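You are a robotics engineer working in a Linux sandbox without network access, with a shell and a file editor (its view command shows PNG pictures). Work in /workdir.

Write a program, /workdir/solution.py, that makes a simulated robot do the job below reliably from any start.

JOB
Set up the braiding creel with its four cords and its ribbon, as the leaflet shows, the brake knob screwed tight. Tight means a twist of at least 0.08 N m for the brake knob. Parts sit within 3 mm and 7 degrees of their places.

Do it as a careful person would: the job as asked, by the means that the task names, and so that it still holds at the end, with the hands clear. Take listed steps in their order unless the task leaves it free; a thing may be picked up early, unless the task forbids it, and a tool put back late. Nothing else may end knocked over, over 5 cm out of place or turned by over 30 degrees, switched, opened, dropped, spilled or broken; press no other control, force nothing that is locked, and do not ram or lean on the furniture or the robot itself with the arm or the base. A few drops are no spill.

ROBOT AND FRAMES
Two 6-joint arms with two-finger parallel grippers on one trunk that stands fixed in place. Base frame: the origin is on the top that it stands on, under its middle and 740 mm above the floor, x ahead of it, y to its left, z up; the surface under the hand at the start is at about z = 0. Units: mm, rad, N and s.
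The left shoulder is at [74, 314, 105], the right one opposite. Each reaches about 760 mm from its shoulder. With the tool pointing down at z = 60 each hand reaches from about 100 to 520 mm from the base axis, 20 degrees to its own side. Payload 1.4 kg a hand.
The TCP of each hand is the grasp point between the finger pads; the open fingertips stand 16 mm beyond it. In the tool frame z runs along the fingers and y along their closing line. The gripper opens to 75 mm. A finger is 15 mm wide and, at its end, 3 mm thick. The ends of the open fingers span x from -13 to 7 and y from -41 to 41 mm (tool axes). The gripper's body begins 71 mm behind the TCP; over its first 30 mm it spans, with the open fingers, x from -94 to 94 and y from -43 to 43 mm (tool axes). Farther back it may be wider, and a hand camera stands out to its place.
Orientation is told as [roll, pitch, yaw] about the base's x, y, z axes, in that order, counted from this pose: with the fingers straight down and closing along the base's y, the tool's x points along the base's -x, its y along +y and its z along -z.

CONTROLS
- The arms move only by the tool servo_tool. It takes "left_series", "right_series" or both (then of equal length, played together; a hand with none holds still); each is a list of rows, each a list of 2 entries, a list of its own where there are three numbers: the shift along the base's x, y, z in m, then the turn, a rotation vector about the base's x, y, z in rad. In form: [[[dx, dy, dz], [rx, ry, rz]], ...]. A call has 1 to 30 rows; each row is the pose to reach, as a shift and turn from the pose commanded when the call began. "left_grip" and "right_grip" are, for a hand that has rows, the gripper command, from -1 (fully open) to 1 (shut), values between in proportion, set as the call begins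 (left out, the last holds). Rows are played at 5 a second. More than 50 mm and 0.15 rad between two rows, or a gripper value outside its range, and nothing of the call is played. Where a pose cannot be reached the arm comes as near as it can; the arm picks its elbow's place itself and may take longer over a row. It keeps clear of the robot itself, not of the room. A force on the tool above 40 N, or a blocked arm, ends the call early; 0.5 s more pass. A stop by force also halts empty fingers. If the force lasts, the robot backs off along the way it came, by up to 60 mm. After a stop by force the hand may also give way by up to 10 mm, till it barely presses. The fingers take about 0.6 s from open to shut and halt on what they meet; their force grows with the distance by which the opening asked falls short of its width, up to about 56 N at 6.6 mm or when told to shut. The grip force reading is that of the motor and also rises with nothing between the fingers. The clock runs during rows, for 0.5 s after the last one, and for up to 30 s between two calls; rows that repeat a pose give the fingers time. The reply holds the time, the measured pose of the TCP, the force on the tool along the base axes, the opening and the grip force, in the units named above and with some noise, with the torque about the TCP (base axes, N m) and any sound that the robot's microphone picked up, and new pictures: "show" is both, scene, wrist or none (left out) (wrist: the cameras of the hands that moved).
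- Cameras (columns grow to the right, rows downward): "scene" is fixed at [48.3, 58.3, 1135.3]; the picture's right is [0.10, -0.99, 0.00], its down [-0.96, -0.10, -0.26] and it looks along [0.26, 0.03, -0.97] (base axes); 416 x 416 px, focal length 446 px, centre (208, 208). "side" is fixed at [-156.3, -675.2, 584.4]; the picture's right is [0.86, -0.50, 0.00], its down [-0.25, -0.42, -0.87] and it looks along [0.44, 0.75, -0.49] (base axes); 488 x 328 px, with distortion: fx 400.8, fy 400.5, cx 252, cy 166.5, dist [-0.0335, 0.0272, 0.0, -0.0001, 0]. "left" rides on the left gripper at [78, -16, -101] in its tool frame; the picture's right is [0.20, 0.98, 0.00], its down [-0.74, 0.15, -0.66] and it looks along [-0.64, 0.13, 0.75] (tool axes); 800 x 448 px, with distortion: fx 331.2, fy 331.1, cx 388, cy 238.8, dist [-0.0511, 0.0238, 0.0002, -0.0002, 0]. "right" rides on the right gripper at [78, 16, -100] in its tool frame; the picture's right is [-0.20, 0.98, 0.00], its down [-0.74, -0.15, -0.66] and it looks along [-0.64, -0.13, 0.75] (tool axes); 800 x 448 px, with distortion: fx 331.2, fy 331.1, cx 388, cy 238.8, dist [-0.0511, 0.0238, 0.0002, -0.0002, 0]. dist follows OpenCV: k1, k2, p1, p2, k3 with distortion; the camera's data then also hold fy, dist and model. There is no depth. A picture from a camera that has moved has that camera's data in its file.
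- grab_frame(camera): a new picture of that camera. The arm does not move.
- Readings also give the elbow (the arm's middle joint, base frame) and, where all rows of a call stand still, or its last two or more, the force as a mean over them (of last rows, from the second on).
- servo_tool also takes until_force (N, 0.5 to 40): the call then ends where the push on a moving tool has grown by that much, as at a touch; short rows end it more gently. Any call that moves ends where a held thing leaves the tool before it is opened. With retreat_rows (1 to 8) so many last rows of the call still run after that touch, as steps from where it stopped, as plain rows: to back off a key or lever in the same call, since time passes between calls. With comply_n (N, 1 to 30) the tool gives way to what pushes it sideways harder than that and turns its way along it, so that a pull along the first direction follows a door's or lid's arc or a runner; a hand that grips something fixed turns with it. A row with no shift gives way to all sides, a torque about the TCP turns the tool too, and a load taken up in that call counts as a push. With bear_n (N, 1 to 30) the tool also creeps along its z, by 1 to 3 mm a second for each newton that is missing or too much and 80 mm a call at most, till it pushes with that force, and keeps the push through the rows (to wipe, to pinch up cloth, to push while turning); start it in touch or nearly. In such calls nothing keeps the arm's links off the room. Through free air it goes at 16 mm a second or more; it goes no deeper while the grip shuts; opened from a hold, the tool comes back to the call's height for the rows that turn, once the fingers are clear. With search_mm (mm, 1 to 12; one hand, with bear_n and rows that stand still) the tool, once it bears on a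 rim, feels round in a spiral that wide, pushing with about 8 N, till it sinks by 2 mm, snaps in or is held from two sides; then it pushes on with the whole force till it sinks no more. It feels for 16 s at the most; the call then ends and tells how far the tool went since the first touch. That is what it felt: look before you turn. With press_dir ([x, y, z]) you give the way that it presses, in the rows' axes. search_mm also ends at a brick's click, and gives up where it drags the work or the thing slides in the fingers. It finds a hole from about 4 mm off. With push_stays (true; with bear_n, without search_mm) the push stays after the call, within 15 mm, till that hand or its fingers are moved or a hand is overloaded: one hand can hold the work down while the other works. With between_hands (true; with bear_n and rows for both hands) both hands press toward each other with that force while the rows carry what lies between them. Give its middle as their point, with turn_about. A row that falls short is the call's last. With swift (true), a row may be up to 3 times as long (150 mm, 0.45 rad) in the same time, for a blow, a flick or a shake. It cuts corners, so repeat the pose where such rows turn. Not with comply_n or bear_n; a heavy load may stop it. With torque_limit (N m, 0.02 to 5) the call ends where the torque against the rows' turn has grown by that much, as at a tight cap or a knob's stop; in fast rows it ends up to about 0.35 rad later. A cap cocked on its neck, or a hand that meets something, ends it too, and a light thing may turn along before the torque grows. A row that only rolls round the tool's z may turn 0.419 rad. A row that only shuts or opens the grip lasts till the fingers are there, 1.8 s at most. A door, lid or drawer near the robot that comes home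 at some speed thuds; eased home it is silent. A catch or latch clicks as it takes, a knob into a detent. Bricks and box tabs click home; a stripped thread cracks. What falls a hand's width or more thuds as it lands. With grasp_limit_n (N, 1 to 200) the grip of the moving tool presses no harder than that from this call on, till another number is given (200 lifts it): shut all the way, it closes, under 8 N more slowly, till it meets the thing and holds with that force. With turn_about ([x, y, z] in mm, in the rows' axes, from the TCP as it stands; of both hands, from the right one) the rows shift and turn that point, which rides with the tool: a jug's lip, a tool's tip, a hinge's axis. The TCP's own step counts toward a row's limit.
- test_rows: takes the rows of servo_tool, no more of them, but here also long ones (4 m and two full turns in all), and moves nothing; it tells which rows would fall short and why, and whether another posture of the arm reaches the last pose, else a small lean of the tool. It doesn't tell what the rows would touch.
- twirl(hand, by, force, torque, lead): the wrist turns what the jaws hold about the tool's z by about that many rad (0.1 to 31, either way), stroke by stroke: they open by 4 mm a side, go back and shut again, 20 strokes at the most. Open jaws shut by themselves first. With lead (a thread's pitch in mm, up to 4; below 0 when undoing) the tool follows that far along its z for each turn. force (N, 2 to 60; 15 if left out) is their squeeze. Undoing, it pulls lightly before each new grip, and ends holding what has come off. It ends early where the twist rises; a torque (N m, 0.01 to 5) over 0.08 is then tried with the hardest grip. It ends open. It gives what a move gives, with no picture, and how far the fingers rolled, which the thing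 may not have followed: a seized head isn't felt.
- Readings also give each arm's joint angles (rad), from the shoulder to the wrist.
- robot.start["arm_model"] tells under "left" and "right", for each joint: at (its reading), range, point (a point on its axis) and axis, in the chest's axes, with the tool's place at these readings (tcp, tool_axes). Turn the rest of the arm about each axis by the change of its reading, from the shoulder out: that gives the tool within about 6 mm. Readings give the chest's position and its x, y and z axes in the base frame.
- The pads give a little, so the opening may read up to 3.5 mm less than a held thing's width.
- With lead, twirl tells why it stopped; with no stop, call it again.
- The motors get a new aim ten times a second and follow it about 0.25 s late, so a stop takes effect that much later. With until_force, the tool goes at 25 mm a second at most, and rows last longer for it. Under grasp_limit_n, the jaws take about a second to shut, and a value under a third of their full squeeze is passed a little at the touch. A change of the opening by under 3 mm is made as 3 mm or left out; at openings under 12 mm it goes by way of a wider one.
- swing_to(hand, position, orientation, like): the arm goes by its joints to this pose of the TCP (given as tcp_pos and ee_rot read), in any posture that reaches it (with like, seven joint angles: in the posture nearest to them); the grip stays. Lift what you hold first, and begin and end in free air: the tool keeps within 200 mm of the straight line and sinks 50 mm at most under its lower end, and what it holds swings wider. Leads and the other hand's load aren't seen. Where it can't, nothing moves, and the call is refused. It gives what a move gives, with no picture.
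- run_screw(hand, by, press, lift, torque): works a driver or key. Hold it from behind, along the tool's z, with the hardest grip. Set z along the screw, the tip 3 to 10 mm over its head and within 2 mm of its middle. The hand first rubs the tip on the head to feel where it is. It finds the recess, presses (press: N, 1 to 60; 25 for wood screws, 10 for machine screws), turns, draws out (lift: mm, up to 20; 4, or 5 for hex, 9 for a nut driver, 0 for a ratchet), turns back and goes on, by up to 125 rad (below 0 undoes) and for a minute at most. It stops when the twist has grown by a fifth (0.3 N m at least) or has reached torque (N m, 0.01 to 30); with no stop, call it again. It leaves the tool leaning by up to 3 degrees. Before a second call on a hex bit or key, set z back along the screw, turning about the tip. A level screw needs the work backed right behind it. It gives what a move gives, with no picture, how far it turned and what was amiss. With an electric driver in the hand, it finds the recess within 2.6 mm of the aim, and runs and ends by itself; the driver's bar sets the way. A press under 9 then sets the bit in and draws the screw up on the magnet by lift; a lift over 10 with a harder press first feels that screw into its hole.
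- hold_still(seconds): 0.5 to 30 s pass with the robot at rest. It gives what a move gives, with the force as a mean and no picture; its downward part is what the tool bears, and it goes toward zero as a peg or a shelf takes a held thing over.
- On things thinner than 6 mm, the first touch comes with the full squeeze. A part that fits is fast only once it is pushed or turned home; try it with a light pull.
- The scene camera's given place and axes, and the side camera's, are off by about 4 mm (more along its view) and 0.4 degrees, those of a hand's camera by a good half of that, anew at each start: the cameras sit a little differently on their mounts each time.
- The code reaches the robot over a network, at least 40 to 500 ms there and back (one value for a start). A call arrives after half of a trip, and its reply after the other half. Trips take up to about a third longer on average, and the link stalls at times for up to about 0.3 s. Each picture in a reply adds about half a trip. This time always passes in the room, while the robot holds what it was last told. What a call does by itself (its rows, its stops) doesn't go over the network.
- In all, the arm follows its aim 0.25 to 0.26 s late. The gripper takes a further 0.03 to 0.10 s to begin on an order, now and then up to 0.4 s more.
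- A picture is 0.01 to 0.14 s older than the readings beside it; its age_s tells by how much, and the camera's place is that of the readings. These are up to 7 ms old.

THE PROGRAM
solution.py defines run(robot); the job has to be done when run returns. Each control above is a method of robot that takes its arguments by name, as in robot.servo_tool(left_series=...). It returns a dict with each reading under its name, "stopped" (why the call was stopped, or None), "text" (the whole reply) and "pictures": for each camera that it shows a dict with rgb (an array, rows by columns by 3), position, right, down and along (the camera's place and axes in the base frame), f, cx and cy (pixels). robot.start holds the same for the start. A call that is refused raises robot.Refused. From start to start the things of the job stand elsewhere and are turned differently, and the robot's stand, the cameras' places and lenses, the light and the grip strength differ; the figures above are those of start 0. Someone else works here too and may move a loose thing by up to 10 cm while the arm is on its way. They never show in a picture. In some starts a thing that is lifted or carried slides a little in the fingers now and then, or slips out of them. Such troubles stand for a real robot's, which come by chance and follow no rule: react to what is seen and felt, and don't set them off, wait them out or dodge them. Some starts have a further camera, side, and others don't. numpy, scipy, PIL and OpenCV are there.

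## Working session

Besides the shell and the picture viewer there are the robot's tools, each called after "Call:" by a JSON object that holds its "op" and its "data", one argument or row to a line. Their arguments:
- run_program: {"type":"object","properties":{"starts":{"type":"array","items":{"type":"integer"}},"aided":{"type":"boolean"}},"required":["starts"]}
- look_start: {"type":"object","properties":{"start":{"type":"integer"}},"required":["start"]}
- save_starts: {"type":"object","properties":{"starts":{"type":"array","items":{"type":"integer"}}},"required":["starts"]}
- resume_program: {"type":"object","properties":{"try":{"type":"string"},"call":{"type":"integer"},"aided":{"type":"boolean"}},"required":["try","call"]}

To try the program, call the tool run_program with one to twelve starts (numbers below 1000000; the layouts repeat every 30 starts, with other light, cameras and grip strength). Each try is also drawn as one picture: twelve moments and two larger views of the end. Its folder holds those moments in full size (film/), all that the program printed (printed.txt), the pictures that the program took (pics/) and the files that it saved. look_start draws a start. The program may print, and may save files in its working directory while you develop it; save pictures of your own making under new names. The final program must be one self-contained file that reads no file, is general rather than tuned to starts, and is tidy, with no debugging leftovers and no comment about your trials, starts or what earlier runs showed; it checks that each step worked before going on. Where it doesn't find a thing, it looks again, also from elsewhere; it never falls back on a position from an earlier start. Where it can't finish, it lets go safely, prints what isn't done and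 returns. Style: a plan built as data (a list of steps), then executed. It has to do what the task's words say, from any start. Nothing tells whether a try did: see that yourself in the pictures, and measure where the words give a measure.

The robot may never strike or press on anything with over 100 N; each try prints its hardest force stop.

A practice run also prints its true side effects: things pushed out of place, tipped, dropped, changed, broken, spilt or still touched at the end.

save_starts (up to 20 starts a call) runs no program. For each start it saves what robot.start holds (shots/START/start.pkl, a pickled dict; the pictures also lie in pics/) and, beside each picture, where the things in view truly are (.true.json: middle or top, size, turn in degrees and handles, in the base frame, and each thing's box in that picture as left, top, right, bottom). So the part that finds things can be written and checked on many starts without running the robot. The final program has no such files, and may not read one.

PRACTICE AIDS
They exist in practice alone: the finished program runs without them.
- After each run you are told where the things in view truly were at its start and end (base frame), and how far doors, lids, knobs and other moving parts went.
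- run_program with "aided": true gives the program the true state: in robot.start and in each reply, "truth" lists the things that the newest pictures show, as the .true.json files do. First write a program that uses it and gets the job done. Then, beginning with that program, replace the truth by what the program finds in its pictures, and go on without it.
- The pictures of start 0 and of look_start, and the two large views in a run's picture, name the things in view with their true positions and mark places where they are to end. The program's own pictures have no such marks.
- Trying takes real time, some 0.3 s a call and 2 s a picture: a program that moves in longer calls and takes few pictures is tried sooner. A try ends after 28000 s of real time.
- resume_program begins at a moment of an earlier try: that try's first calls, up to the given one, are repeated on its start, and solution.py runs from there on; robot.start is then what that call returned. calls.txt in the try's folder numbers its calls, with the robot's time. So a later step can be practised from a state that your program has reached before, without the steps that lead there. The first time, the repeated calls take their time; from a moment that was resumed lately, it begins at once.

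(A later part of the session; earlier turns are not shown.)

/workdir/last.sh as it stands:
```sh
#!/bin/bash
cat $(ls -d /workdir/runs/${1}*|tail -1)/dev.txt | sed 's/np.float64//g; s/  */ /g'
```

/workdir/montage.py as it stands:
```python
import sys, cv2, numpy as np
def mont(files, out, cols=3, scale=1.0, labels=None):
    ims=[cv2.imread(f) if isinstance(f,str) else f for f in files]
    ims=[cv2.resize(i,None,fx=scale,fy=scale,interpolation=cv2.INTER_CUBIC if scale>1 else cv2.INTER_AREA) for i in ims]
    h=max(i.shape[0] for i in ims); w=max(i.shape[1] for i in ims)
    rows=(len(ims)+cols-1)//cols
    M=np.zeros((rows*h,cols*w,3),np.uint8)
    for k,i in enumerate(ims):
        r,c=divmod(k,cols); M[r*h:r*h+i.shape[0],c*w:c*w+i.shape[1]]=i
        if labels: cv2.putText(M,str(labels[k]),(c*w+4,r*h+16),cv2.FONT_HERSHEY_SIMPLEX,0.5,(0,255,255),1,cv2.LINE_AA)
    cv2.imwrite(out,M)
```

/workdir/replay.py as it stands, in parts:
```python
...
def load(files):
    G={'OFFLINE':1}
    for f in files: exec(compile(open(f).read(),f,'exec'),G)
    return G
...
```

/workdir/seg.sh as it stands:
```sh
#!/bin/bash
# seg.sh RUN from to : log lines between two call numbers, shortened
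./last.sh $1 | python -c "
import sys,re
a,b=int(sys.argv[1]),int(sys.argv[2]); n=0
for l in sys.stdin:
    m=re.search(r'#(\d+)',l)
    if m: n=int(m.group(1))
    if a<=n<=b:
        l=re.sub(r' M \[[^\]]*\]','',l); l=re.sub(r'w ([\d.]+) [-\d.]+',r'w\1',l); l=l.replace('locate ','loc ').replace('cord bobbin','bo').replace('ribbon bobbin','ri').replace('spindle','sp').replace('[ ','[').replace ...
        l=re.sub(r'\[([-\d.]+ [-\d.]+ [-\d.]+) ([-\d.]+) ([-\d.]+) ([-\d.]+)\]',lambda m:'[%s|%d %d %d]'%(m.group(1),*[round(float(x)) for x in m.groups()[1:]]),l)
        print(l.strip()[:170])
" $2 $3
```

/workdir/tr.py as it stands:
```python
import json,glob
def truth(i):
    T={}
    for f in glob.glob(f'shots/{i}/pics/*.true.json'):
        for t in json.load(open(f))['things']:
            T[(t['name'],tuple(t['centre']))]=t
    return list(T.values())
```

```bash
cd /workdir; ls runs | tail -12; ./last.sh 028_start43 2>/dev/null | grep -E "=====|leads|found" | cut -c1-260
```

```text
023_start63
024_start0
025_start31
025_start32
026_start31
027_start31
028_start35
028_start37
028_start39
028_start43
028_start47
028_start52
 leads comb 13 0.60[ 70 -334 37] t1 0.36[ 152 -135 36] t0 0.34[ 137 -144 36] t0
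 leads ribbon bobbin 13 0.89[ -77 -380 18] t0 0.89[ -77 -380 18] t0 0.89[ -77 -380 18] t0
 leads brake knob 13 0.60[ 120 -398 19] t0 0.60[ 120 -398 19] t0 0.59[ 120 -398 19] t0
 leads brake disc 13 0.82[ -71 -498 15] t0 0.81[ -71 -498 15] t0 0.41[-222 -506 19] t53
 leads cord bobbin 13 0.76[-67 310 34] t0 0.76[-39 237 34] t0 0.76[-67 310 34] t0 0.75[-39 236 34] t0 0.75[-39 236 34] t0 0.74[-57 136 34] t0
 leads cord bobbin 3 0.63[171 287 31] t24 0.28[165 287 34] t0 0.26[177 288 25] t0 0.20[161 287 25] t0 0.09[217 267 25] t0
 leads spindle 13 0.75[ 90 308 51] t0 0.68[ 136 -144 51] t0 0.68[ 136 -144 51] t0 0.65[ 49 363 52] t0 0.65[ 49 363 52] t0 0.49[ 146 -139 43] t0
 leads spindle 3 0.43[ 156 -115 19] t97 0.40[156 -79 19] t97 0.36[ 161 -111 13] t88 0.25[ 143 -117 19] t97 0.25[ 148 -132 44] t1 0.17[ 146 -169 19] t97
===== survey #46 40s leaflet [179. -51. -0.]
 found comb [ 70.2 -334.4 9.7] True err [-0.2 0.7 0.6] tilt 0/1
 found ribbon bobbin [ -76.9 -380.3 9.1] True err [0.1 0.7 0.1] tilt 0/0
 found brake knob [ 119.7 -397.9 9. ] True err [ 0.7 0.1 -0.5] tilt 0/0
 found brake disc [ -70.8 -497.6 8.9] True err [ 0.2 0.4 -0.6] tilt 0/0
 found cord bobbin [-66.9 310.4 9.5] True err [ 0.1 -0.6 0.5] tilt 0/0
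 found cord bobbin [-38.8 236.5 9.4] True err [ 0.2 -0.5 0.4] tilt 0/0
 found cord bobbin [-56.8 136.5 9.3] True err [ 0.2 -0.5 0.3] tilt 0/0
 found cord bobbin [160.6 287.2 8.7] False err [-0.3 0.2 -0.4] tilt 23/24
 found spindle [ 90.5 307.8 8.9] True err [ 0.5 -0.2 -0.1] tilt 0/0
 found spindle [ 136.2 -144.3 8.9] True err [ 0.2 0.7 -0.1] tilt 0/0
 found spindle [ 49.1 362.6 9. ] True err [ 0.1 -0.4 0. ] tilt 0/0
===== #46 ribbon bobbin R t32 p56 r5/6 c1.4 [ -77 -380 9]>[ 0 15 73] seat 2s
===== #72 brake disc R t0 p38 r4/-2 c4.2 [ -71 -498 9]>[ -65 -160 9] 3s
===== #88 brake disc L t8 p38 r7/-2 c0.8 [ -68 -159 9]>[ 0 15 91] seat 1s
===== #118 brake knob R t8 p32 r-3/-32 c4.3 [ 120 -398 9]>[ -5 -115 9] 1s
===== #136 brake knob L t8 p32 r-2/-2 c1.3 [ -6 -113 9]>[ 0 15 102] seat 0s
===== #247 spindle L t24 p10 r0/-20 c0.4 [ 90 308 9]>[112 -12 17] seat 2s
===== #273 spindle L t16 p10 r5/5 c0.2 [ 49 363 9]>[66 40 17] seat 5s
===== #293 spindle R t32 p10 r-2/-1 c0.7 [ 136 -144 9]>[-66 40 17] seat 3s
===== TROUBLE #318 no spindle is to be seen
 leads comb 13 0.58[ 70 -335 36] t1 0.00[ 241 -247 27] t0 0.00[178 -56 27] t0
 leads cord bobbin 13 0.80[-67 310 34] t0 0.79[-67 310 34] t0 0.79[-67 310 34] t0 0.78[-39 236 34] t0 0.78[-39 236 34] t0 0.78[-39 236 34] t0
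 leads cord bobbin 3 0.63[171 287 31] t23 0.30[165 287 34] t0 0.28[176 288 25] t0 0.20[169 287 25] t0 0.09[215 262 25] t0
 leads spindle 13 0.58[149 68 16] t106 0.25[ 19 157 35] t97 0.24[ 20 182 35] t97 0.23[ 20 143 35] t97 0.18[-223 -434 10] t97 0.16[ 73 -11 43] t97
 leads spindle 3 0.62[149 67 16] t105 0.46[121 98 24] t81 0.35[140 64 31] t64 0.30[137 58 41] t95 0.09[81 23 43] t97
===== survey #361 31s leaflet [178. -51. -0.]
 found comb [ 70.3 -334.7 9.5] True err [-0.1 0.4 0.5] tilt 0/1
 found cord bobbin [-66.9 310.5 9.3] True err [ 0.1 -0.6 0.3] tilt 0/0
 found cord bobbin [-38.9 236.3 9.3] True err [ 0.1 -0.7 0.3] tilt 0/0
 found cord bobbin [-56.8 136.2 9.3] True err [ 0.2 -0.8 0.3] tilt 0/0
 found cord bobbin [161.4 287. 8.4] False err [ 0.1 0. -0.5] tilt 22/23
 found spindle [120.9 97.1 26.6] True err [-0.1 -0.4 -1. ] tilt 101/105
===== #361 spindle L t122 p10 r-34/31 c11.4 [121 97 27]>[-146 -148 24] 11s
===== TROUBLE #370 the spindle is not where it was
 leads comb 13 0.59[ 70 -335 36] t1 0.27[ 180 -517 23] t35 0.25[137 -79 47] t18
 leads cord bobbin 13 0.80[-67 310 34] t0 0.79[-67 310 34] t0 0.79[-67 310 34] t0 0.78[-67 310 34] t0 0.77[-57 136 34] t0 0.77[-57 136 34] t0
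 leads cord bobbin 3 0.64[171 287 31] t23 0.32[165 286 34] t0 0.30[177 289 25] t0 0.24[163 287 25] t0 0.16[156 282 34] t0
 leads spindle 13 0.54[149 68 16] t106 0.25[ 20 185 35] t97 0.24[ 20 142 35] t97 0.24[ 19 158 35] t97 0.23[ 19 162 35] t97 0.21[ 77 -18 42] t97
 leads spindle 3 0.65[150 67 16] t104 0.45[121 98 24] t81 0.33[139 66 31] t62 0.30[138 58 40] t96 0.09[92 22 43] t97
===== survey #412 32s leaflet [178. -51. -0.]
 found comb [ 70.3 -334.6 9.4] True err [0. 0.4 0.4] tilt 0/1
 found cord bobbin [-66.8 310.4 9.3] True err [ 0.2 -0.6 0.3] tilt 0/0
 found cord bobbin [-56.8 136.2 9.3] True err [ 0.2 -0.8 0.3] tilt 0/0
 found cord bobbin [-38.9 236.3 9.3] True err [ 0.1 -0.7 0.3] tilt 0/0
 found cord bobbin [161.3 287.1 8.5] False err [0.1 0.1 0.5] tilt 22/23
 found spindle [121.2 96.9 26.5] True err [-0.7 -0.5 -1.1] tilt 101/104
===== #412 spindle L t122 p10 r-34/31 c11.4 [121 97 26]>[-146 -148 24] 12s
===== TROUBLE #422 the spindle is not where it was
 leads comb 13 0.59[ 70 -335 37] t1 0.33[ 181 -521 24] t28 0.31[ 145 -521 24] t28
 leads cord bobbin 13 0.80[-67 310 34] t0 0.79[-67 310 34] t0 0.76[-57 136 34] t0 0.76[-39 236 34] t0 0.76[-39 236 34] t0 0.76[-39 236 34] t0
 leads cord bobbin 3 0.63[171 287 31] t23 0.51[172 287 30] t17 0.39[176 291 31] t14 0.30[165 286 34] t0 0.10[216 265 25] t0
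 leads spindle 13 0.54[150 70 16] t106 0.47[119 93 32] t55 0.24[ 19 157 35] t97 0.23[ 20 142 35] t97 0.21[ 20 162 35] t97 0.20[ 77 -17 43] t97
 leads spindle 3 0.59[150 68 16] t105 0.34[141 62 19] t97 0.19[128 88 52] t0 0.00[170 48 10] t97 0.00[93 41 43] t97
===== survey #464 32s leaflet [179. -51. -0.]
 found comb [ 70. -334.6 9.7] True err [-0.3 0.5 0.7] tilt 0/1
 found cord bobbin [-66.8 310.4 9.3] True err [ 0.2 -0.6 0.3] tilt 0/0
 found cord bobbin [-56.8 136.1 9.3] True err [ 0.2 -0.9 0.3] tilt 0/0
 found cord bobbin [-38.7 236.3 9.2] True err [ 0.2 -0.7 0.2] tilt 0/0
 found cord bobbin [161.4 287.2 8.3] False err [0.1 0.2 0.4] tilt 22/23
 found spindle [122.7 98.8 26.7] True err [-0.9 -0.1 -1. ] tilt 101/105
===== #464 spindle L t122 p10 r-36/31 c11.4 [123 99 27]>[-146 -148 24] 11s
===== TROUBLE #473 the spindle is not where it was
 leads comb 13 0.59[ 70 -335 36] t1 0.31[ 179 -521 24] t28 0.29[ 144 -521 24] t28
 leads cord bobbin 13 0.80[-67 310 34] t0 0.79[-67 310 34] t0 0.79[-67 310 34] t0 0.76[-39 236 34] t0 0.76[-57 136 34] t0 0.76[-39 236 34] t0
 leads cord bobbin 3 0.63[171 287 31] t23 0.32[165 286 34] t0 0.29[177 288 25] t0 0.27[180 288 25] t0 0.23[163 287 25] t0
 leads spindle 13 0.54[150 69 16] t106 0.24[ 20 142 35] t97 0.24[ 18 157 35] t97 0.24[ 20 180 35] t97 0.23[ 84 -17 43] t97 0.18[-225 -431 10] t97
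 leads spindle 3 0.61[151 68 16] t105 0.33[141 66 32] t64 0.09[92 22 43] t97 0.00[171 48 10] t97 0.00[177 64 10] t97
===== survey #515 29s leaflet [179. -51. -0.]
 found comb [ 70.2 -334.7 9.6] True err [-0.2 0.4 0.6] tilt 0/1
 found cord bobbin [-66.9 310.3 9.3] True err [ 0.1 -0.6 0.3] tilt 0/0
 found cord bobbin [-38.8 236.3 9.2] True err [ 0.2 -0.7 0.2] tilt 0/0
 found cord bobbin [-56.9 136.1 9.3] True err [ 0.1 -0.9 0.3] tilt 0/0
 found cord bobbin [161.4 287.1 8.4] False err [0.1 0.1 0.5] tilt 22/23
 found spindle [123. 98.9 26.6] True err [-0.7 -0.2 -1. ] tilt 101/105
===== #515 spindle L t122 p10 r-36/31 c11.4 [123 99 27]>[-146 -148 24] 9s
===== TROUBLE #523 the spindle is not where it was
```

```bash
cd /workdir; ./seg.sh 028_start43 361 375; ./last.sh 028_start52 | grep -E "=====" | cut -c1-200; ls runs/028_start43; cat show.py
```

```text
look l #361 [0.4 0.4 0.7|-2 2 0] 340/382
leads sp 3 0.62[149 67 16] t105 0.46[121 98 24] t81 0.35[140 64 31] t64 0.30[137 58 41] t95 0.09[81 23 43] t97
===== survey #361 31s leaflet [178. -51. -0.]
found comb [70.3 -334.7 9.5] True err [-0.1 0.4 0.5] tilt 0/1
found bo [-66.9 310.5 9.3] True err [0.1 -0.6 0.3] tilt 0/0
found bo [-38.9 236.3 9.3] True err [0.1 -0.7 0.3] tilt 0/0
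found bo [-56.8 136.2 9.3] True err [0.2 -0.8 0.3] tilt 0/0
found bo [161.4 287. 8.4] False err [0.1 0. -0.5] tilt 22/23
found sp [120.9 97.1 26.6] True err [-0.1 -0.4 -1.] tilt 101/105
===== #361 sp L t122 p10 r-34/31 c11.4 [121 97 27]>[-146 -148 24] 11s
look l #363 [-0.8 1. 1.2|3 0 1] 364/449
loc sp 0.77 [0. 1.2 0.|0 0 -10] [120.9 98.3 26.6] err [-0.4 0.6 -1.] tilt 101/105
#364 miss [1.3 1.8 1.9|5 -9 -2] F [0.1 0.3 0.4] w26.2
look l #365 [-0.4 -0.5 1.4|0 5 -1] 335/426
loc sp 0.68 [-0.5 1.8 0.2|-1 -1 -4] [120.4 98.9 26.9] err [-0.7 1.3 -0.7] tilt 101/105
#366 miss [0.7 0.7 1.4|2 -2 4] F [-0.9 1.2 1.0] w26.2
#367 miss [-1.2 1.2 -2.3|4 1 -4] F [-0.4 -0.1 -0.2] w26.2
#368 miss [0.1 0. -0.4|3 -2 1] F [-3.8 0.7 -1.0] w26.2
#369 grip F [-0.6 0.0 -0.1] w8.6
look l #370 [0. 0.1 0.5|1 2 0] 359/451
loc sp 0.17 [-0.3 0.6 -0.8|2 1 1] [120.6 97.7 25.9] err [-1.4 0.2 -1.8] tilt 101/105
===== TROUBLE #370 the sp is not where it was
#371 grip F [-2.5 1.0 -0.5] w25.6
look l #375 [-1.4 -1.1 0.6|0 -3 3] 423/481
===== survey #45 42s leaflet [186. -48. -0.]
===== #45 ribbon bobbin R t42 p56 r-21/22 c3.4 [ 12 -498 10]>[ 0 15 73] seat 2s
===== TROUBLE #57 the ribbon bobbin is not where it was
===== survey #106 37s leaflet [186. -48. -0.]
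===== #106 ribbon bobbin R t42 p56 r57/22 c2.2 [ 12 -505 7]>[ 0 15 73] seat 2s
===== #234 brake disc R t8 p38 r4/12 c3.8 [ -76 -400 9]>[ -65 -205 9] 4s
===== #250 brake disc L t8 p38 r7/6 c0.6 [ -66 -205 9]>[ 0 15 91] seat 1s
===== #276 brake knob R t16 p32 r0/-4 c3.4 [ 139 -384 9]>[ -5 -160 9] 1s
===== #295 brake knob L t8 p32 r-2/6 c0.5 [ -4 -159 9]>[ 0 15 102] seat 0s
===== TROUBLE #399 the left arm was stopped: stopped in row 8 (left hand): the held thing left the tool; the commanded pose is now the measured one
===== survey #442 30s leaflet [186. -48. -0.]
===== #442 brake knob L t8 p32 r6/6 c0.9 [ 0 15 102]>[ 0 15 102] seat 0s
===== TROUBLE #459 the left arm was stopped: stopped in row 7 (left hand): the held thing left the tool; the commanded pose is now the measured one
===== survey #502 31s leaflet [186. -48. -0.]
===== #502 brake knob L t8 p32 r6/6 c0.7 [ 0 15 102]>[ 0 15 102] seat 0s
===== #520 spindle L t16 p10 r-1/4 c0.2 [ 94 333 9]>[112 -12 17] seat 2s
===== #544 spindle L t8 p10 r3/-1 c0.1 [ -68 -122 9]>[66 40 17] seat 1s
===== #570 spindle L t16 p10 r6/6 c0.2 [ 69 -103 9]>[-66 40 17] seat 1s
===== #595 spindle L t110 p10 r-6/-105 c10.6 [148 191 15]>[ -44 -148 24] 10s
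===== TROUBLE #606 the spindle is not where it was
===== survey #648 26s leaflet [186. -48. -0.]
===== #648 spindle L t110 p10 r-5/-104 c10.7 [148 193 15]>[ -44 -148 24] 9s
===== TROUBLE #656 the spindle is not where it was
calls.txt
dev.txt
film
film.png
log.pkl
pics
printed.txt
solution.py
# usage: show.py RUN n1,n2,... [k] [cols] : replays a run and draws those looks with the model's edges
import sys,io,contextlib
from replay import *
run=sys.argv[1]; want=[int(a) for a in sys.argv[2].split(',')]; k=float(sys.argv[3]) if len(sys.argv)>3 else 1; cols=int(sys.argv[4]) if len(sys.argv)>4 else 2
G=load([rundir(run)+'/solution.py']); keepraw(G); ims=[]; B=G['Bench']; l0=B.look
def look(s,arm,*a,**kw):
    v=l0(s,arm,*a,**kw)
    if v.n in want:
        w,h=v.size/k; box=None if k<=1 else (388-w/2,250-h/2,388+w/2,250+h/2)
        ims.append(draw(v,s.bodies,s.bodies,k,box,label=v.n)[::-1,::-1].copy())
    return v
B.look=look
with contextlib.redirect_stdout(io.StringIO()): play(G,run,max(want)+1)
mont(ims,'v/a.png',cols)
```

```bash
cd /workdir; ls runs/028_start43/pics | sed -n '1,3p;$p'; ls runs/028_start43/pics | wc -l; cat replay.py; cat dev.py | head -80; ./seg.sh 028_start52 595 607
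```

```text
000_left.json
000_left.png
000_right.json
577_left.png
326
import glob,pickle,cv2,numpy as np,os,sys
from montage import mont
class Refused(Exception): pass
class End(BaseException): pass
def rundir(run): return sorted(glob.glob(f'/workdir/runs/{run}*'))[-1]
class Replay:
    Refused=Refused
    def __init__(s,run,stop=None):
        s.dir=rundir(run); s.L=pickle.load(open(s.dir+'/log.pkl','rb')); s.i=0; s.stop=stop; s.files={}
        for cam in ('left','right','scene','side'):
            F=sorted(glob.glob(f'{s.dir}/pics/*_{cam}.png'),key=lambda f:int(os.path.basename(f).split('_')[0]))
            I=[i for i,l in enumerate(s.L) if isinstance(l[2],dict) and cam in l[2].get('pictures',{})]
            if len(F)!=len(I): print('pictures',cam,len(F),len(I))
            s.files.update({(i,cam):f for i,f in zip(I,F)})
        s.start=s.get(0)
    def get(s,i):
        r=s.L[i][2]
        if isinstance(r,str): raise Refused(r)
        r=dict(r); r['pictures']={k:{**p,'rgb':cv2.imread(s.files[i,k])[...,::-1].copy()} for k,p in r.get('pictures',{}).items()}
        return r
    def __getattr__(s,name):
        def call(**kw):
            s.i+=1
            if s.i>=len(s.L) or (s.stop and s.i>s.stop): raise End()
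            if s.L[s.i][0]!=name or s.L[s.i][1].get('show')!=kw.get('show'): print('DIVERGED at',s.i,s.L[s.i][0],name); raise End()
            return s.get(s.i)
        return call
def load(files):
    G={'OFFLINE':1}
    for f in files: exec(compile(open(f).read(),f,'exec'),G)
    return G
def play(G,run,stop=None):
    R=G['_R']=Replay(run,stop)
    try: G['run'](R)
    except End: pass
    return R
def draw(view,bodies,others=(),k=1,box=None,gamma=.7,label=None):
    im=np.clip(getattr(view,'raw',view.rgb),0,255); im=(255*(im/255)**gamma).astype(np.uint8)[...,::-1]
    x0,y0,x1,y1=[int(v) for v in box] if box is not None else (0,0,*view.size)
    x0=max(x0,0);y0=max(y0,0)
    im=cv2.resize(np.ascontiguousarray(im[y0:y1,x0:x1]),None,fx=k,fy=k,interpolation=cv2.INTER_CUBIC)
    for i,b in enumerate(bodies):
        _,uv,_=view.outline(b,others)
        for u in (uv-[x0,y0]+.5)*k-.5: cv2.circle(im,tuple((u*16).round().astype(int)),12 if k>1.5 else 6,[(0,255,0),(255,0,255),(0,255,255),(255,255,0)][i%4],-1,cv2.LINE_AA,4)
    if label is not None: cv2.putText(im,str(label),(4,16),0,.5,(0,255,255),1,cv2.LINE_AA)
    return im
def keepraw(G):
    V=G['View']; i0=V.__init__
    def init(s,p): i0(s,p); s.raw=p['rgb']; s.n=G['_R'].i if '_R' in G else 0
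    V.__init__=init
import glob,pickle,json,os
for _f in sorted(glob.glob('/workdir/src/*.py')): exec(compile(open(_f).read(),_f,'exec'))
np.set_printoptions(precision=3,suppress=True,linewidth=170)
from montage import mont
from xlib import rot_of,Kin,J
from tr import truth
def loadlog(run): return pickle.load(open(f'/workdir/runs/{run}/log.pkl','rb'))
def draw(view,bodies,others=(),k=1,box=None,rgb=None,gamma=1.0):
    im=np.clip(view.rgb if rgb is None else rgb,0,255); im=(255*(im/255)**gamma).astype(np.uint8)[...,::-1]
    x0,y0,x1,y1=[int(v) for v in box] if box is not None else (0,0,*view.size)
    x0=max(x0,0);y0=max(y0,0)
    im=cv2.resize(np.ascontiguousarray(im[y0:y1,x0:x1]),None,fx=k,fy=k,interpolation=cv2.INTER_CUBIC)
    for i,b in enumerate(bodies):
        _,uv,_=view.outline(b,others)
        for u in (uv-[x0,y0]+.5)*k-.5: cv2.circle(im,tuple((u*16).round().astype(int)),12 if k>1.5 else 6,[(0,255,0),(255,0,255),(0,255,255),(255,255,0)][i%4],-1,cv2.LINE_AA,4)
    return im
KN={k.name:k for k in list(globals().values()) if isinstance(k,Kind)}
def looks(*runs):
    out=[]
    for run in runs:
        for d in pickle.load(open(f'/workdir/v/looks_{run}.pkl','rb')):
            rgb=cv2.imread(d['file'])[...,::-1]; v=View({**d['pic'],'rgb':rgb}); v.raw=rgb; v.T=d['T']; v.d=d
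            v.riders=[(hand_shape(round(d['width'])),inverse(d['mount']))]
            v.parts=[]
            for name,T,t,held in d['parts']:
                p=Part(KN[name],T); p.t=t; p.held=held; v.parts.append(p)
            yield v
HT={'spindle':84,'comb':54,'cord bobbin':50,'ribbon bobbin':18,'brake disc':11,'brake knob':21}
TK={'creel spindle':SPINDLE,'guide comb':COMB,'cord bobbin':BOBBIN,'ribbon bobbin':RIBBON,'brake disc':DISC,'brake knob':KNOB}
RUNS=[r for r in sorted(os.listdir('/workdir/runs')) if r.startswith('023')]
def true_parts(run):
    L=loadlog(run); T={}
    for l in L:
        for t in (l[2].get('truth') or []) if isinstance(l[2],dict) else []: T[t['name'],tuple(t['centre'])]=t
    t=[t for t in T.values() if t['name']=='creel base'][0]; S=inverse(pose([*t['centre'][:2],0],turn(np.radians(t['yaw'])*Z))); out=[]
    for t in T.values():
        if t['name'] in TK:
            k=TK[t['name']]; p=Part(k,S@pose(t['centre'],turn(np.radians(t['yaw'])*Z))@pose(-HT[k.name]/2*Z)); p.t=t; p.c=apply(S,t['centre']); out.append(p)
    return out
look l #595 [0.5 -0.2 -0.|1 1 2] 476/558
===== #595 sp L t110 p10 r-6/-105 c10.6 [148 191 15]>[-44 -148 24] 10s
look l #597 [0.6 0.9 1.5|-1 4 0] 286/319
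loc sp 0.66 [1. -0.1 -0.7|0 0 20] [148.6 191.3 14.2] err [1.3 0.3 -1.] tilt 97/97
#598 miss [0.4 1.1 -0.6|-2 1 2] F [-0.5 0.0 0.5] w25.8
#599 miss [-0.7 1.7 -1.1|5 4 3] F [3.0 -0.3 -0.7] w25.8
look l #600 [0.3 0.6 -0.4|-1 0 1] 330/350
loc sp 0.63 [1.8 -0. -1.1|0 1 22] [149.4 191.4 13.8] err [2.1 0.5 -1.4] tilt 97/97
#601 miss [-1.2 2. -0.3|1 1 2] F [-1.9 -0.2 2.7] w25.8
#602 miss [0.1 1.6 2.1|1 1 8] F [-3.1 -0.5 -0.5] w25.8
#603 miss [0.6 1.7 1.7|2 -2 0] F [2.2 0.3 -0.6] w25.8
#604 miss [0.4 1.5 0.2|1 -1 4] F [2.9 -0.4 -0.3] w25.8
#605 grip F [0.8 0.6 0.6] w8.6
look l #606 [-0. -0.2 0.3|2 1 0] 339/360
loc sp 0.22 [-0.7 0.1 -0.7|0 5 1] [146.9 191.5 14.2] err [-1.4 -2.3 -1.2] tilt 97/97
===== TROUBLE #606 the sp is not where it was
#607 grip F [0.0 0.4 -1.7] w25.6
```

```bash
cd /workdir; timeout 500 python show.py 028_start43 365,370 2 2
```

```text
(no output)
```

View /workdir/v/a.png

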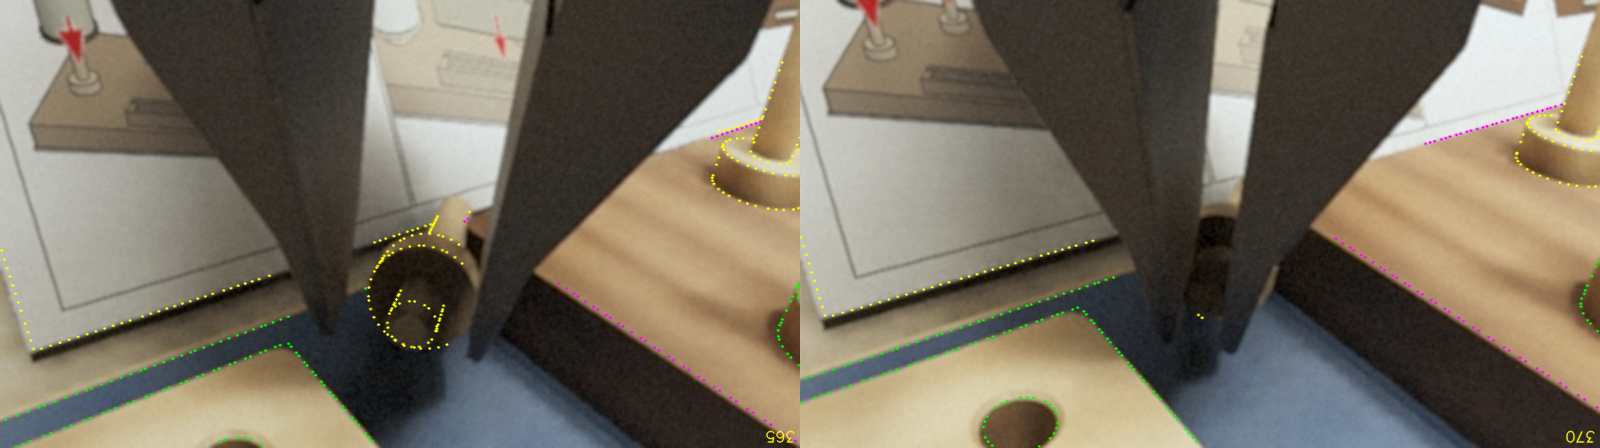

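```bash
cd /workdir; ./seg.sh 028_start52 45 58
```

```text
look l #45 [0.6 0.6 0.2|-2 -1 -4] 307/354
leads sp 3 0.63[189 192 10] t97 0.63[189 192 10] t97 0.21[218 191 10] t97 0.19[197 182 10] t97 0.14[216 183 10] t97
===== survey #45 42s leaflet [186. -48. -0.]
found comb [70.9 -334.3 8.8] True err [0.7 0.9 -0.2] tilt 0/0
found ri [12. -498. 9.5] True err [0.1 1. 0.5] tilt 0/0
found brake knob [139.4 -383.3 8.9] True err [0.4 0.7 -0.6] tilt 0/0
found brake disc [-76. -399.7 9.3] True err [1. 0.3 -0.2] tilt 0/0
found bo [-32.7 301.5 9.2] True err [0.3 -0.5 0.2] tilt 0/0
found bo [-45.1 139.5 9.3] True err [-0. -0.5 0.3] tilt 0/0
found bo [33.1 372.8 9.1] True err [0.1 -0.2 0.1] tilt 0/0
found bo [175.6 299.5 5.6] False err [-0.4 -0.5 0.8] tilt 14/14
found sp [-67.6 -121.6 9.2] True err [0.4 0.4 0.2] tilt 0/0
found sp [69.4 -102.4 8.9] True err [0.4 0.6 -0.1] tilt 0/0
found sp [94.4 333. 8.9] True err [0.4 -0. -0.1] tilt 0/0
found sp [146.8 191.2 15.] True err [-0.6 -0.4 -0.2] tilt 98/97
===== #45 ri R t42 p56 r-21/22 c3.4 [12 -498 10]>[0 15 73] seat 2s
look r #48 [-3.5 -0.2 -2.6|-6 1 -1] 173/205
loc ri 0.75 [0. 2.3 -0.7|2 1 1] [12.1 -495.7 8.8] err [0.1 3.3 -0.2] tilt 0/0
#49 miss [1. 1.2 -1.5|5 -1 -2] F [-1.5 0.1 0.2] w72.0
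#50 miss [1. 0.1 0.4|2 2 0] F [-0.5 0.0 0.7] w72.0
look r #51 [-1. 0.5 1.1|-1 1 1] 179/204
loc ri 0.78 [0.5 2.5 -0.3|-1 0 0] [12.6 -495.5 9.2] err [0.6 3.5 0.2] tilt 0/0
#52 miss [1. 0.2 1.7|-1 -1 2] F [0.2 -0.5 1.6] w72.0
#53 miss [1.7 -0.1 0.3|5 0 -5] F [-0.2 -0.2 0.6] w72.0
#54 miss [1.9 0.6 0.8|3 -4 1] F [2.4 0.2 0.9] w72.0
#55 miss [1.4 -0.6 0.7|-1 -5 0] F [1.3 0.9 0.2] w72.0
#56 grip F [1.8 -0.7 0.2] w55.9
look r #57 [-1. -0.3 0.1|-2 3 -1] 150/190
loc ri 0.40 [1.2 1. -0.7|0 -1 0] [13.2 -497.1 8.8] err [1.2 3.9 -0.2] tilt 6/0
===== TROUBLE #57 the ri is not where it was
#58 grip F [2.5 -0.6 -0.7] w72.9
```

```bash
cd /workdir; ./seg.sh 028_start52 385 400; ./seg.sh 028_start52 442 460;  ./seg.sh 028_start52 502 520
```

```text
#385 grip F [2.3 -1.4 0.9] w31.5
#386 sweep 0.0 F [-2.3 0.5 0.1] w31.5
#387 sweep -1.7 F [0.9 -1.0 1.4] w31.5
#388 grip F [1.7 -0.3 -0.4] w48.5
#390 sweep 1.7 F [1.8 -1.2 -0.7] w48.5
#391 grip F [1.3 -1.7 0.0] w31.3
#392 sweep 0.0 F [-1.5 0.3 -0.2] w31.3
#393 sweep -1.7 F [2.1 -1.2 -0.5] w31.5
#394 grip F [2.2 -0.1 0.4] w48.5
#396 sweep 1.7 F [1.6 -1.9 0.5] w48.5
#397 grip F [2.6 -1.1 0.9] w31.5
#398 sweep 0.0 F [0.8 -0.5 -0.5] w28.8
#399 servo_tool: stopped in row 8 (left hand): the held thing left the tool; the commanded pose is now the measured one stopped in row 8 (left hand): the held thing left 
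===== TROUBLE #399 the left arm was stopped: stopped in row 8 (left hand): the held thing left the tool; the commanded pose is now the measured one
look l #442 [0.1 1. -0.4|-3 4 1] 269/311
leads sp 3 0.61[190 192 10] t97 0.61[190 192 10] t97 0.29[188 182 10] t97 0.20[198 183 10] t97 0.19[196 175 10] t97
===== survey #442 30s leaflet [186. -48. -0.]
found comb [70.5 -334.5 9.1] True err [0.3 0.5 0.1] tilt 0/0
found brake knob [0.1 15. 102.4] True err [0. -1.1 -0.1] tilt 0/1
found bo [-32.9 301.5 9.2] True err [0.1 -0.6 0.2] tilt 0/0
found bo [-44.9 139.3 9.2] True err [0.1 -0.7 0.2] tilt 0/0
found bo [33. 372.9 9.2] True err [0. -0.1 0.2] tilt 0/0
found bo [176. 299.8 5.2] False err [0.1 -0.2 0.4] tilt 13/14
found sp [-67.6 -121.9 9.4] True err [0.4 0.1 0.4] tilt 0/0
found sp [69.2 -102.9 9.] True err [0.2 0.1 -0.] tilt 0/0
found sp [94.5 332.8 8.8] True err [0.5 -0.2 -0.2] tilt 0/0
found sp [147.4 191.4 14.9] True err [0.1 -0.4 -0.3] tilt 97/97
===== #442 brake knob L t8 p32 r6/6 c0.9 [0 15 102]>[0 15 102] seat 0s
look l #444 [0.1 0.1 -1.1|0 -2 1] 555/597
loc brake knob 0.70 [-1.1 0.5 1.1|0 0 -1] [-0.9 15.5 103.5] err [-1.1 -0.6 1.] tilt 0/1
#445 miss [0. -0.6 -1.5|6 3 -5] F [0.6 -0.4 -0.3] w48.7
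#446 miss [0.1 -0.3 -1.3|4 4 -2] F [2.2 -0.6 0.6] w48.7
look l #447 [0.6 -0.9 -0.2|2 -1 -2] 568/624
loc brake knob 0.70 [-0.5 0.4 -0.2|0 0 0] [-0.4 15.3 102.2] err [-0.5 -0.8 -0.3] tilt 0/1
#448 miss [0. -0.6 0.1|6 4 -1] F [1.3 -1.1 1.1] w48.7
#449 grip F [1.4 -0.3 -0.6] w31.3
look l #450 [0. -0.1 -0.2|1 -1 0] 596/661
loc brake knob 0.66 [-0.4 0.4 -0.4|0 0 0] [-0.3 15.4 102.] err [-0.4 -0.8 -0.5] tilt 0/1
#451 grip F [1.5 -1.1 0.3] w31.3
#452 sweep -1.7 F [3.2 0.8 0.8] w30.9
#453 grip F [1.3 -0.6 -0.4] w47.9
look l #454 [-0.4 0.2 -0.5|-1 -2 3] 350/398
#456 sweep 1.7 F [1.9 -1.6 0.2] w47.9
#457 grip F [3.4 -1.7 1.5] w31.5
#458 sweep 0.0 F [0.7 0.3 0.5] w28.3
#459 servo_tool: stopped in row 7 (left hand): the held thing left the tool; the commanded pose is now the measured one stopped in row 7 (left hand): the held thing left 
===== TROUBLE #459 the left arm was stopped: stopped in row 7 (left hand): the held thing left the tool; the commanded pose is now the measured one
look l #502 [0.6 0.3 0.4|0 4 1] 362/411
leads sp 3 0.59[190 192 10] t97 0.59[190 192 10] t97 0.24[189 194 13] t88 0.20[186 180 10] t97 0.18[197 185 13] t88
===== survey #502 31s leaflet [186. -48. -0.]
found comb [70.6 -334.6 9.] True err [0.4 0.5 0.] tilt 0/1
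found brake knob [0.2 14.9 102.4] True err [0. -1.2 -0.1] tilt 0/1
found bo [-32.9 301.5 9.2] True err [0.1 -0.6 0.2] tilt 0/0
found bo [-44.9 139.2 9.2] True err [0.1 -0.8 0.2] tilt 0/0
found bo [33.1 372.8 9.1] True err [0.1 -0.2 0.1] tilt 0/0
found bo [176.1 299.9 5.1] False err [0.2 -0.1 0.3] tilt 13/14
found sp [-67.6 -122. 9.3] True err [0.4 -0. 0.3] tilt 0/0
found sp [69.4 -103. 8.9] True err [0.4 -0. -0.1] tilt 0/0
found sp [94.5 332.8 8.9] True err [0.5 -0.2 -0.1] tilt 0/0
found sp [147.6 191.4 14.9] True err [0.3 -0.4 -0.2] tilt 97/97
===== #502 brake knob L t8 p32 r6/6 c0.7 [0 15 102]>[0 15 102] seat 0s
look l #504 [0. -0. -0.9|1 -3 1] 562/601
loc brake knob 0.70 [-1. 0.6 1.|0 0 -1] [-0.8 15.5 103.4] err [-0.9 -0.6 0.9] tilt 0/1
#505 miss [1.4 0.1 -0.9|3 0 -1] F [2.0 0.0 1.1] w48.1
look l #506 [0.7 -0.3 -0.3|2 0 3] 570/626
loc brake knob 0.70 [-0.6 0.4 -0.2|-1 1 -1] [-0.4 15.3 102.2] err [-0.6 -0.8 -0.3] tilt 0/1
#507 miss [0.8 0.6 -0.8|6 4 1] F [2.9 -1.4 1.1] w48.1
#508 grip F [1.4 -1.3 -0.3] w31.3
look l #509 [0.2 -0.2 -0.5|1 0 -2] 593/658
loc brake knob 0.68 [-0.1 0.3 -0.7|0 0 0] [0.1 15.2 101.7] err [-0.1 -0.9 -0.8] tilt 0/1
#510 grip F [0.4 0.2 -0.8] w31.3
#511 sweep -1.7 F [4.3 1.9 1.0] w29.4
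#512 grip F [1.9 -0.8 0.8] w48.5
look l #513 [-0.7 0.1 -0.7|0 -2 3] 343/403
#515 sweep 1.7 F [1.5 -0.9 0.7] w48.5
#516 grip F [2.7 -1.5 0.7] w31.5
#517 sweep 0.0 F [-1.3 0.5 -0.4] w31.3
#518 grip F [-1.5 0.0 -1.5] w48.3
look l #520 [0.4 0.3 -0.5|-1 -1 -1] 558/602
===== #520 sp L t16 p10 r-1/4 c0.2 [94 333 9]>[112 -12 17] seat 2s
```

```bash
cd /workdir; ./last.sh 028_start52 | grep -E "#(38[4-9]|39[0-9]|45[1-9]|51[0-8]) " | cut -c1-130; for r in 35 37 39 43 47; do echo == $r; ./last.sh 028_start$r | grep -B7 -A0 -E "=====.*spindle" | head -0; ./last.sh 028_start$r | grep -E "sweep|grip" | awk '/sweep/{l=NR} {a[NR]=$0} END{for(i=l-5;i<=l;i++) print a[i]}' | cut -c1-120; done; cat runs/028_start52/printed.txt | tail -40 | cut -c1-200
```

```text
 #384 sweep 1.7 F [1.6, 0.0, 1.0] M [0.0, 0.01, -0.01] w 48.5 0.1 
 #385 grip F [2.3, -1.4, 0.9] M [0.04, 0.03, -0.05] w 31.5 21.5 
 #386 sweep 0.0 F [-2.3, 0.5, 0.1] M [0.09, 0.04, 0.02] w 31.5 20.5 
 #387 sweep -1.7 F [0.9, -1.0, 1.4] M [0.04, 0.05, 0.03] w 31.5 20.7 
 #388 grip F [1.7, -0.3, -0.4] M [0.0, -0.01, 0.04] w 48.5 0.0 
 #390 sweep 1.7 F [1.8, -1.2, -0.7] M [0.02, 0.0, 0.01] w 48.5 0.0 
 #391 grip F [1.3, -1.7, 0.0] M [0.08, -0.09, 0.0] w 31.3 21.9 
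 #392 sweep 0.0 F [-1.5, 0.3, -0.2] M [0.16, 0.1, 0.04] w 31.3 21.6 
 #393 sweep -1.7 F [2.1, -1.2, -0.5] M [-0.01, -0.04, 0.4] w 31.5 23.1 
 #394 grip F [2.2, -0.1, 0.4] M [0.01, -0.02, 0.04] w 48.5 0.1 
 #396 sweep 1.7 F [1.6, -1.9, 0.5] M [-0.03, -0.04, -0.03] w 48.5 0.0 
 #397 grip F [2.6, -1.1, 0.9] M [0.03, 0.14, -0.1] w 31.5 21.4 
 #398 sweep 0.0 F [0.8, -0.5, -0.5] M [0.01, 0.02, 0.0] w 28.8 20.7 
 #399 servo_tool: stopped in row 8 (left hand): the held thing left the tool; the commanded pose is now the measured one stopped i
===== TROUBLE #399 the left arm was stopped: stopped in row 8 (left hand): the held thing left the tool; the commanded pose is now
 #451 grip F [1.5, -1.1, 0.3] M [0.0, 0.03, 0.06] w 31.3 21.6 
 #452 sweep -1.7 F [3.2, 0.8, 0.8] M [-0.01, 0.05, 0.28] w 30.9 19.5 
 #453 grip F [1.3, -0.6, -0.4] M [-0.01, -0.03, 0.01] w 47.9 0.1 
 look l #454 [-0.4 0.2 -0.5 -0.9 -1.8 3.2] 350/398 
 #456 sweep 1.7 F [1.9, -1.6, 0.2] M [0.01, -0.04, -0.06] w 47.9 0.0 
 #457 grip F [3.4, -1.7, 1.5] M [0.1, 0.23, -0.03] w 31.5 21.6 
 #458 sweep 0.0 F [0.7, 0.3, 0.5] M [0.0, 0.04, 0.07] w 28.3 18.0 
 #459 servo_tool: stopped in row 7 (left hand): the held thing left the tool; the commanded pose is now the measured one stopped i
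===== TROUBLE #459 the left arm was stopped: stopped in row 7 (left hand): the held thing left the tool; the commanded pose is now
 #510 grip F [0.4, 0.2, -0.8] M [0.02, 0.05, 0.02] w 31.3 21.4 
 #511 sweep -1.7 F [4.3, 1.9, 1.0] M [0.04, 0.11, 0.35] w 29.4 18.4 
 #512 grip F [1.9, -0.8, 0.8] M [0.0, -0.01, 0.03] w 48.5 0.1 
 look l #513 [-0.7 0.1 -0.7 -0.5 -1.5 2.9] 343/403 
 #515 sweep 1.7 F [1.5, -0.9, 0.7] M [0.02, 0.01, 0.01] w 48.5 0.0 
 #516 grip F [2.7, -1.5, 0.7] M [0.07, 0.18, -0.14] w 31.5 20.8 
 #517 sweep 0.0 F [-1.3, 0.5, -0.4] M [-0.01, -0.04, 0.3] w 31.3 19.5 
 #518 grip F [-1.5, 0.0, -1.5] M [0.01, -0.01, -0.01] w 48.3 0.0 
== 35
 #217 sweep 0.0 F [-3.0, 0.6, -0.9] M [0.06, -0.07, 0.09] w 31.4 19.2 
 #218 sweep -1.7 F [1.8, -1.8, 0.1] M [-0.08, -0.04, 0.3] w 31.2 18.1 
 #219 grip F [1.6, -0.5, 1.4] M [-0.03, 0.0, 0.01] w 48.2 0.0 
 #221 sweep 1.7 F [1.1, -0.6, -0.3] M [-0.04, 0.02, -0.04] w 48.2 0.1 
 #222 grip F [2.4, -1.2, 1.3] M [0.1, 0.26, -0.04] w 31.7 19.9 
 #223 sweep 0.0 F [0.4, -1.7, -0.2] M [0.07, 0.03, 0.17] w 31.2 20.0 
== 37
 #359 sweep -1.7 F [1.6, -0.3, 2.1] M [0.01, -0.14, 0.02] w 31.2 22.1 
 #360 grip F [1.0, -0.1, 0.1] M [0.01, -0.02, 0.03] w 48.2 0.1 
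 #362 sweep 1.7 F [1.5, -0.8, 1.1] M [0.02, -0.02, -0.03] w 48.2 0.0 
 #363 grip F [2.2, 0.2, 0.6] M [0.0, 0.11, -0.03] w 31.4 21.3 
 #364 sweep 0.0 F [-2.4, -0.7, -0.2] M [0.21, -0.04, 0.14] w 31.4 21.5 
 #365 sweep -1.7 F [0.0, -0.5, -0.3] M [0.02, -0.07, 0.2] w 31.6 22.6 
== 39
 #216 sweep 0.0 F [-2.9, 0.6, -0.1] M [0.2, -0.08, 0.04] w 31.5 20.1 
 #217 sweep -1.7 F [2.2, -1.6, -1.7] M [-0.01, 0.02, 0.14] w 31.5 20.4 
 #218 grip F [0.5, -1.8, 0.4] M [-0.03, 0.01, 0.01] w 48.6 0.1 
 #220 sweep 1.7 F [1.5, -0.8, 0.9] M [-0.03, 0.01, 0.0] w 48.6 0.0 
 #221 grip F [2.6, -1.9, -0.5] M [-0.01, 0.08, -0.08] w 31.5 21.2 
 #222 sweep 0.0 F [-1.0, -0.1, -0.2] M [0.12, -0.02, 0.22] w 31.5 20.7 
== 43
 #238 sweep 0.0 F [-3.4, 1.1, 0.0] M [0.13, -0.09, 0.06] w 31.4 17.6 
 #239 sweep -1.7 F [1.9, -1.0, 0.4] M [0.0, -0.03, 0.32] w 31.7 19.5 
 #240 grip F [3.0, -0.3, 1.4] M [-0.02, 0.02, 0.03] w 48.6 0.0 
 #242 sweep 1.7 F [1.5, -1.7, 0.6] M [-0.03, 0.02, -0.02] w 48.6 0.1 
 #243 grip F [1.4, -2.3, 0.4] M [0.02, 0.01, -0.02] w 31.4 17.5 
 #244 sweep 0.0 F [-0.5, -0.6, -0.4] M [0.15, 0.01, 0.26] w 31.4 17.2 
== 47
 #214 sweep 0.0 F [-2.0, -1.3, -0.4] M [0.22, -0.05, 0.07] w 31.3 22.1 
 #215 sweep -1.7 F [1.0, -1.4, 0.1] M [-0.05, 0.0, 0.42] w 31.3 23.5 
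 #216 grip F [1.0, -0.6, -0.3] M [-0.01, 0.03, 0.03] w 48.3 0.1 
 #218 sweep 1.7 F [1.3, -1.0, 0.6] M [0.0, 0.0, -0.01] w 48.3 0.1 
 #219 grip F [2.2, -0.2, 1.2] M [0.03, 0.04, -0.05] w 31.3 22.2 
 #220 sweep 0.0 F [-1.1, -0.5, 0.2] M [0.06, -0.02, 0.16] w 31.3 21.6 
Looking again: the ribbon bobbin is not where it was
Looking again: the left arm was stopped: stopped in row 8 (left hand): the held thing left the tool; the commanded pose is now the measured one
Looking again: the left arm was stopped: stopped in row 7 (left hand): the held thing left the tool; the commanded pose is now the measured one
Looking again: the spindle is not where it was
Looking again: the spindle is not where it was
Not done: the four spindles in their holes; the four cord bobbins on the spindles; the comb in its slot
```

```bash
cd /workdir; grep -l "torque_limit" *.py runs/*/solution.py | head; grep -l "search_mm" *.py runs/*/solution.py | head; grep -l "bear_n\|comply_n\|until_force" *.py runs/*/solution.py | head -20; ls runs | tr '\n' ' '; python - <<'E'
import pickle
L=pickle.load(open('runs/028_start37/log.pkl','rb'))
for l in L[360:372]:
    if isinstance(l[2],dict):
        for t in l[2].get('truth') or []:
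            if 'knob' in t['name']: print(t)
E
```

```text
003_start4 004_start0 005_start0 006_start0 006_start11 006_start12 007_start0 007_start11 007_start12 008_start0 009_start12 010_start12 011_start12 012_start12 013_start12 014_start0 015_start0 016_start0 017_start0 018_start0 019_start0 020_start0 020_start12 021_start0 021_start12 022_start33 022_start34 023_start37 023_start39 023_start43 023_start44 023_start45 023_start47 023_start50 023_start52 023_start54 023_start63 024_start0 025_start31 025_start32 026_start31 027_start31 028_start35 028_start37 028_start39 028_start43 028_start47 028_start52 {'name': 'brake knob', 'centre': [339.0, 175.0, 113.0], 'size': [32.0, 32.0, 21.0], 'yaw': 146.0, 'tilt': 0, 'foot_top_z': [103.0, 124.0]}
{'name': 'brake knob', 'centre': [339.0, 175.0, 113.0], 'size': [32.0, 32.0, 21.0], 'yaw': 146.0, 'tilt': 0, 'foot_top_z': [103.0, 124.0]}
{'name': 'brake knob', 'centre': [339.0, 175.0, 113.0], 'size': [32.0, 32.0, 21.0], 'yaw': 146.0, 'tilt': 0, 'foot_top_z': [103.0, 124.0]}
{'name': 'brake knob', 'centre': [339.0, 175.0, 113.0], 'size': [32.0, 32.0, 21.0], 'yaw': 146.0, 'tilt': 0, 'foot_top_z': [103.0, 124.0]}
{'name': 'brake knob', 'centre': [339.0, 175.0, 113.0], 'size': [32.0, 32.0, 21.0], 'yaw': 49.0, 'tilt': 0, 'foot_top_z': [102.0, 123.0]}
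{'name': 'brake knob', 'centre': [339.0, 175.0, 113.0], 'size': [32.0, 32.0, 21.0], 'yaw': 29.0, 'tilt': 0, 'foot_top_z': [102.0, 123.0]}
{'name': 'brake knob', 'centre': [339.0, 175.0, 113.0], 'size': [32.0, 32.0, 21.0], 'yaw': 29.0, 'tilt': 0, 'foot_top_z': [102.0, 123.0]}
{'name': 'brake knob', 'centre': [339.0, 175.0, 113.0], 'size': [32.0, 32.0, 21.0], 'yaw': 29.0, 'tilt': 0, 'foot_top_z': [102.0, 123.0]}
{'name': 'brake knob', 'centre': [339.0, 175.0, 113.0], 'size': [32.0, 32.0, 21.0], 'yaw': 29.0, 'tilt': 0, 'foot_top_z': [102.0, 123.0]}
{'name': 'brake knob', 'centre': [339.0, 175.0, 113.0], 'size': [32.0, 32.0, 21.0], 'yaw': 29.0, 'tilt': 0, 'foot_top_z': [102.0, 123.0]}
{'name': 'brake knob', 'centre': [339.0, 175.0, 113.0], 'size': [32.0, 32.0, 21.0], 'yaw': 29.0, 'tilt': 0, 'foot_top_z': [102.0, 123.0]}
{'name': 'brake knob', 'centre': [339.0, 175.0, 113.0], 'size': [32.0, 32.0, 21.0], 'yaw': 29.0, 'tilt': 0, 'foot_top_z': [102.0, 123.0]}
```

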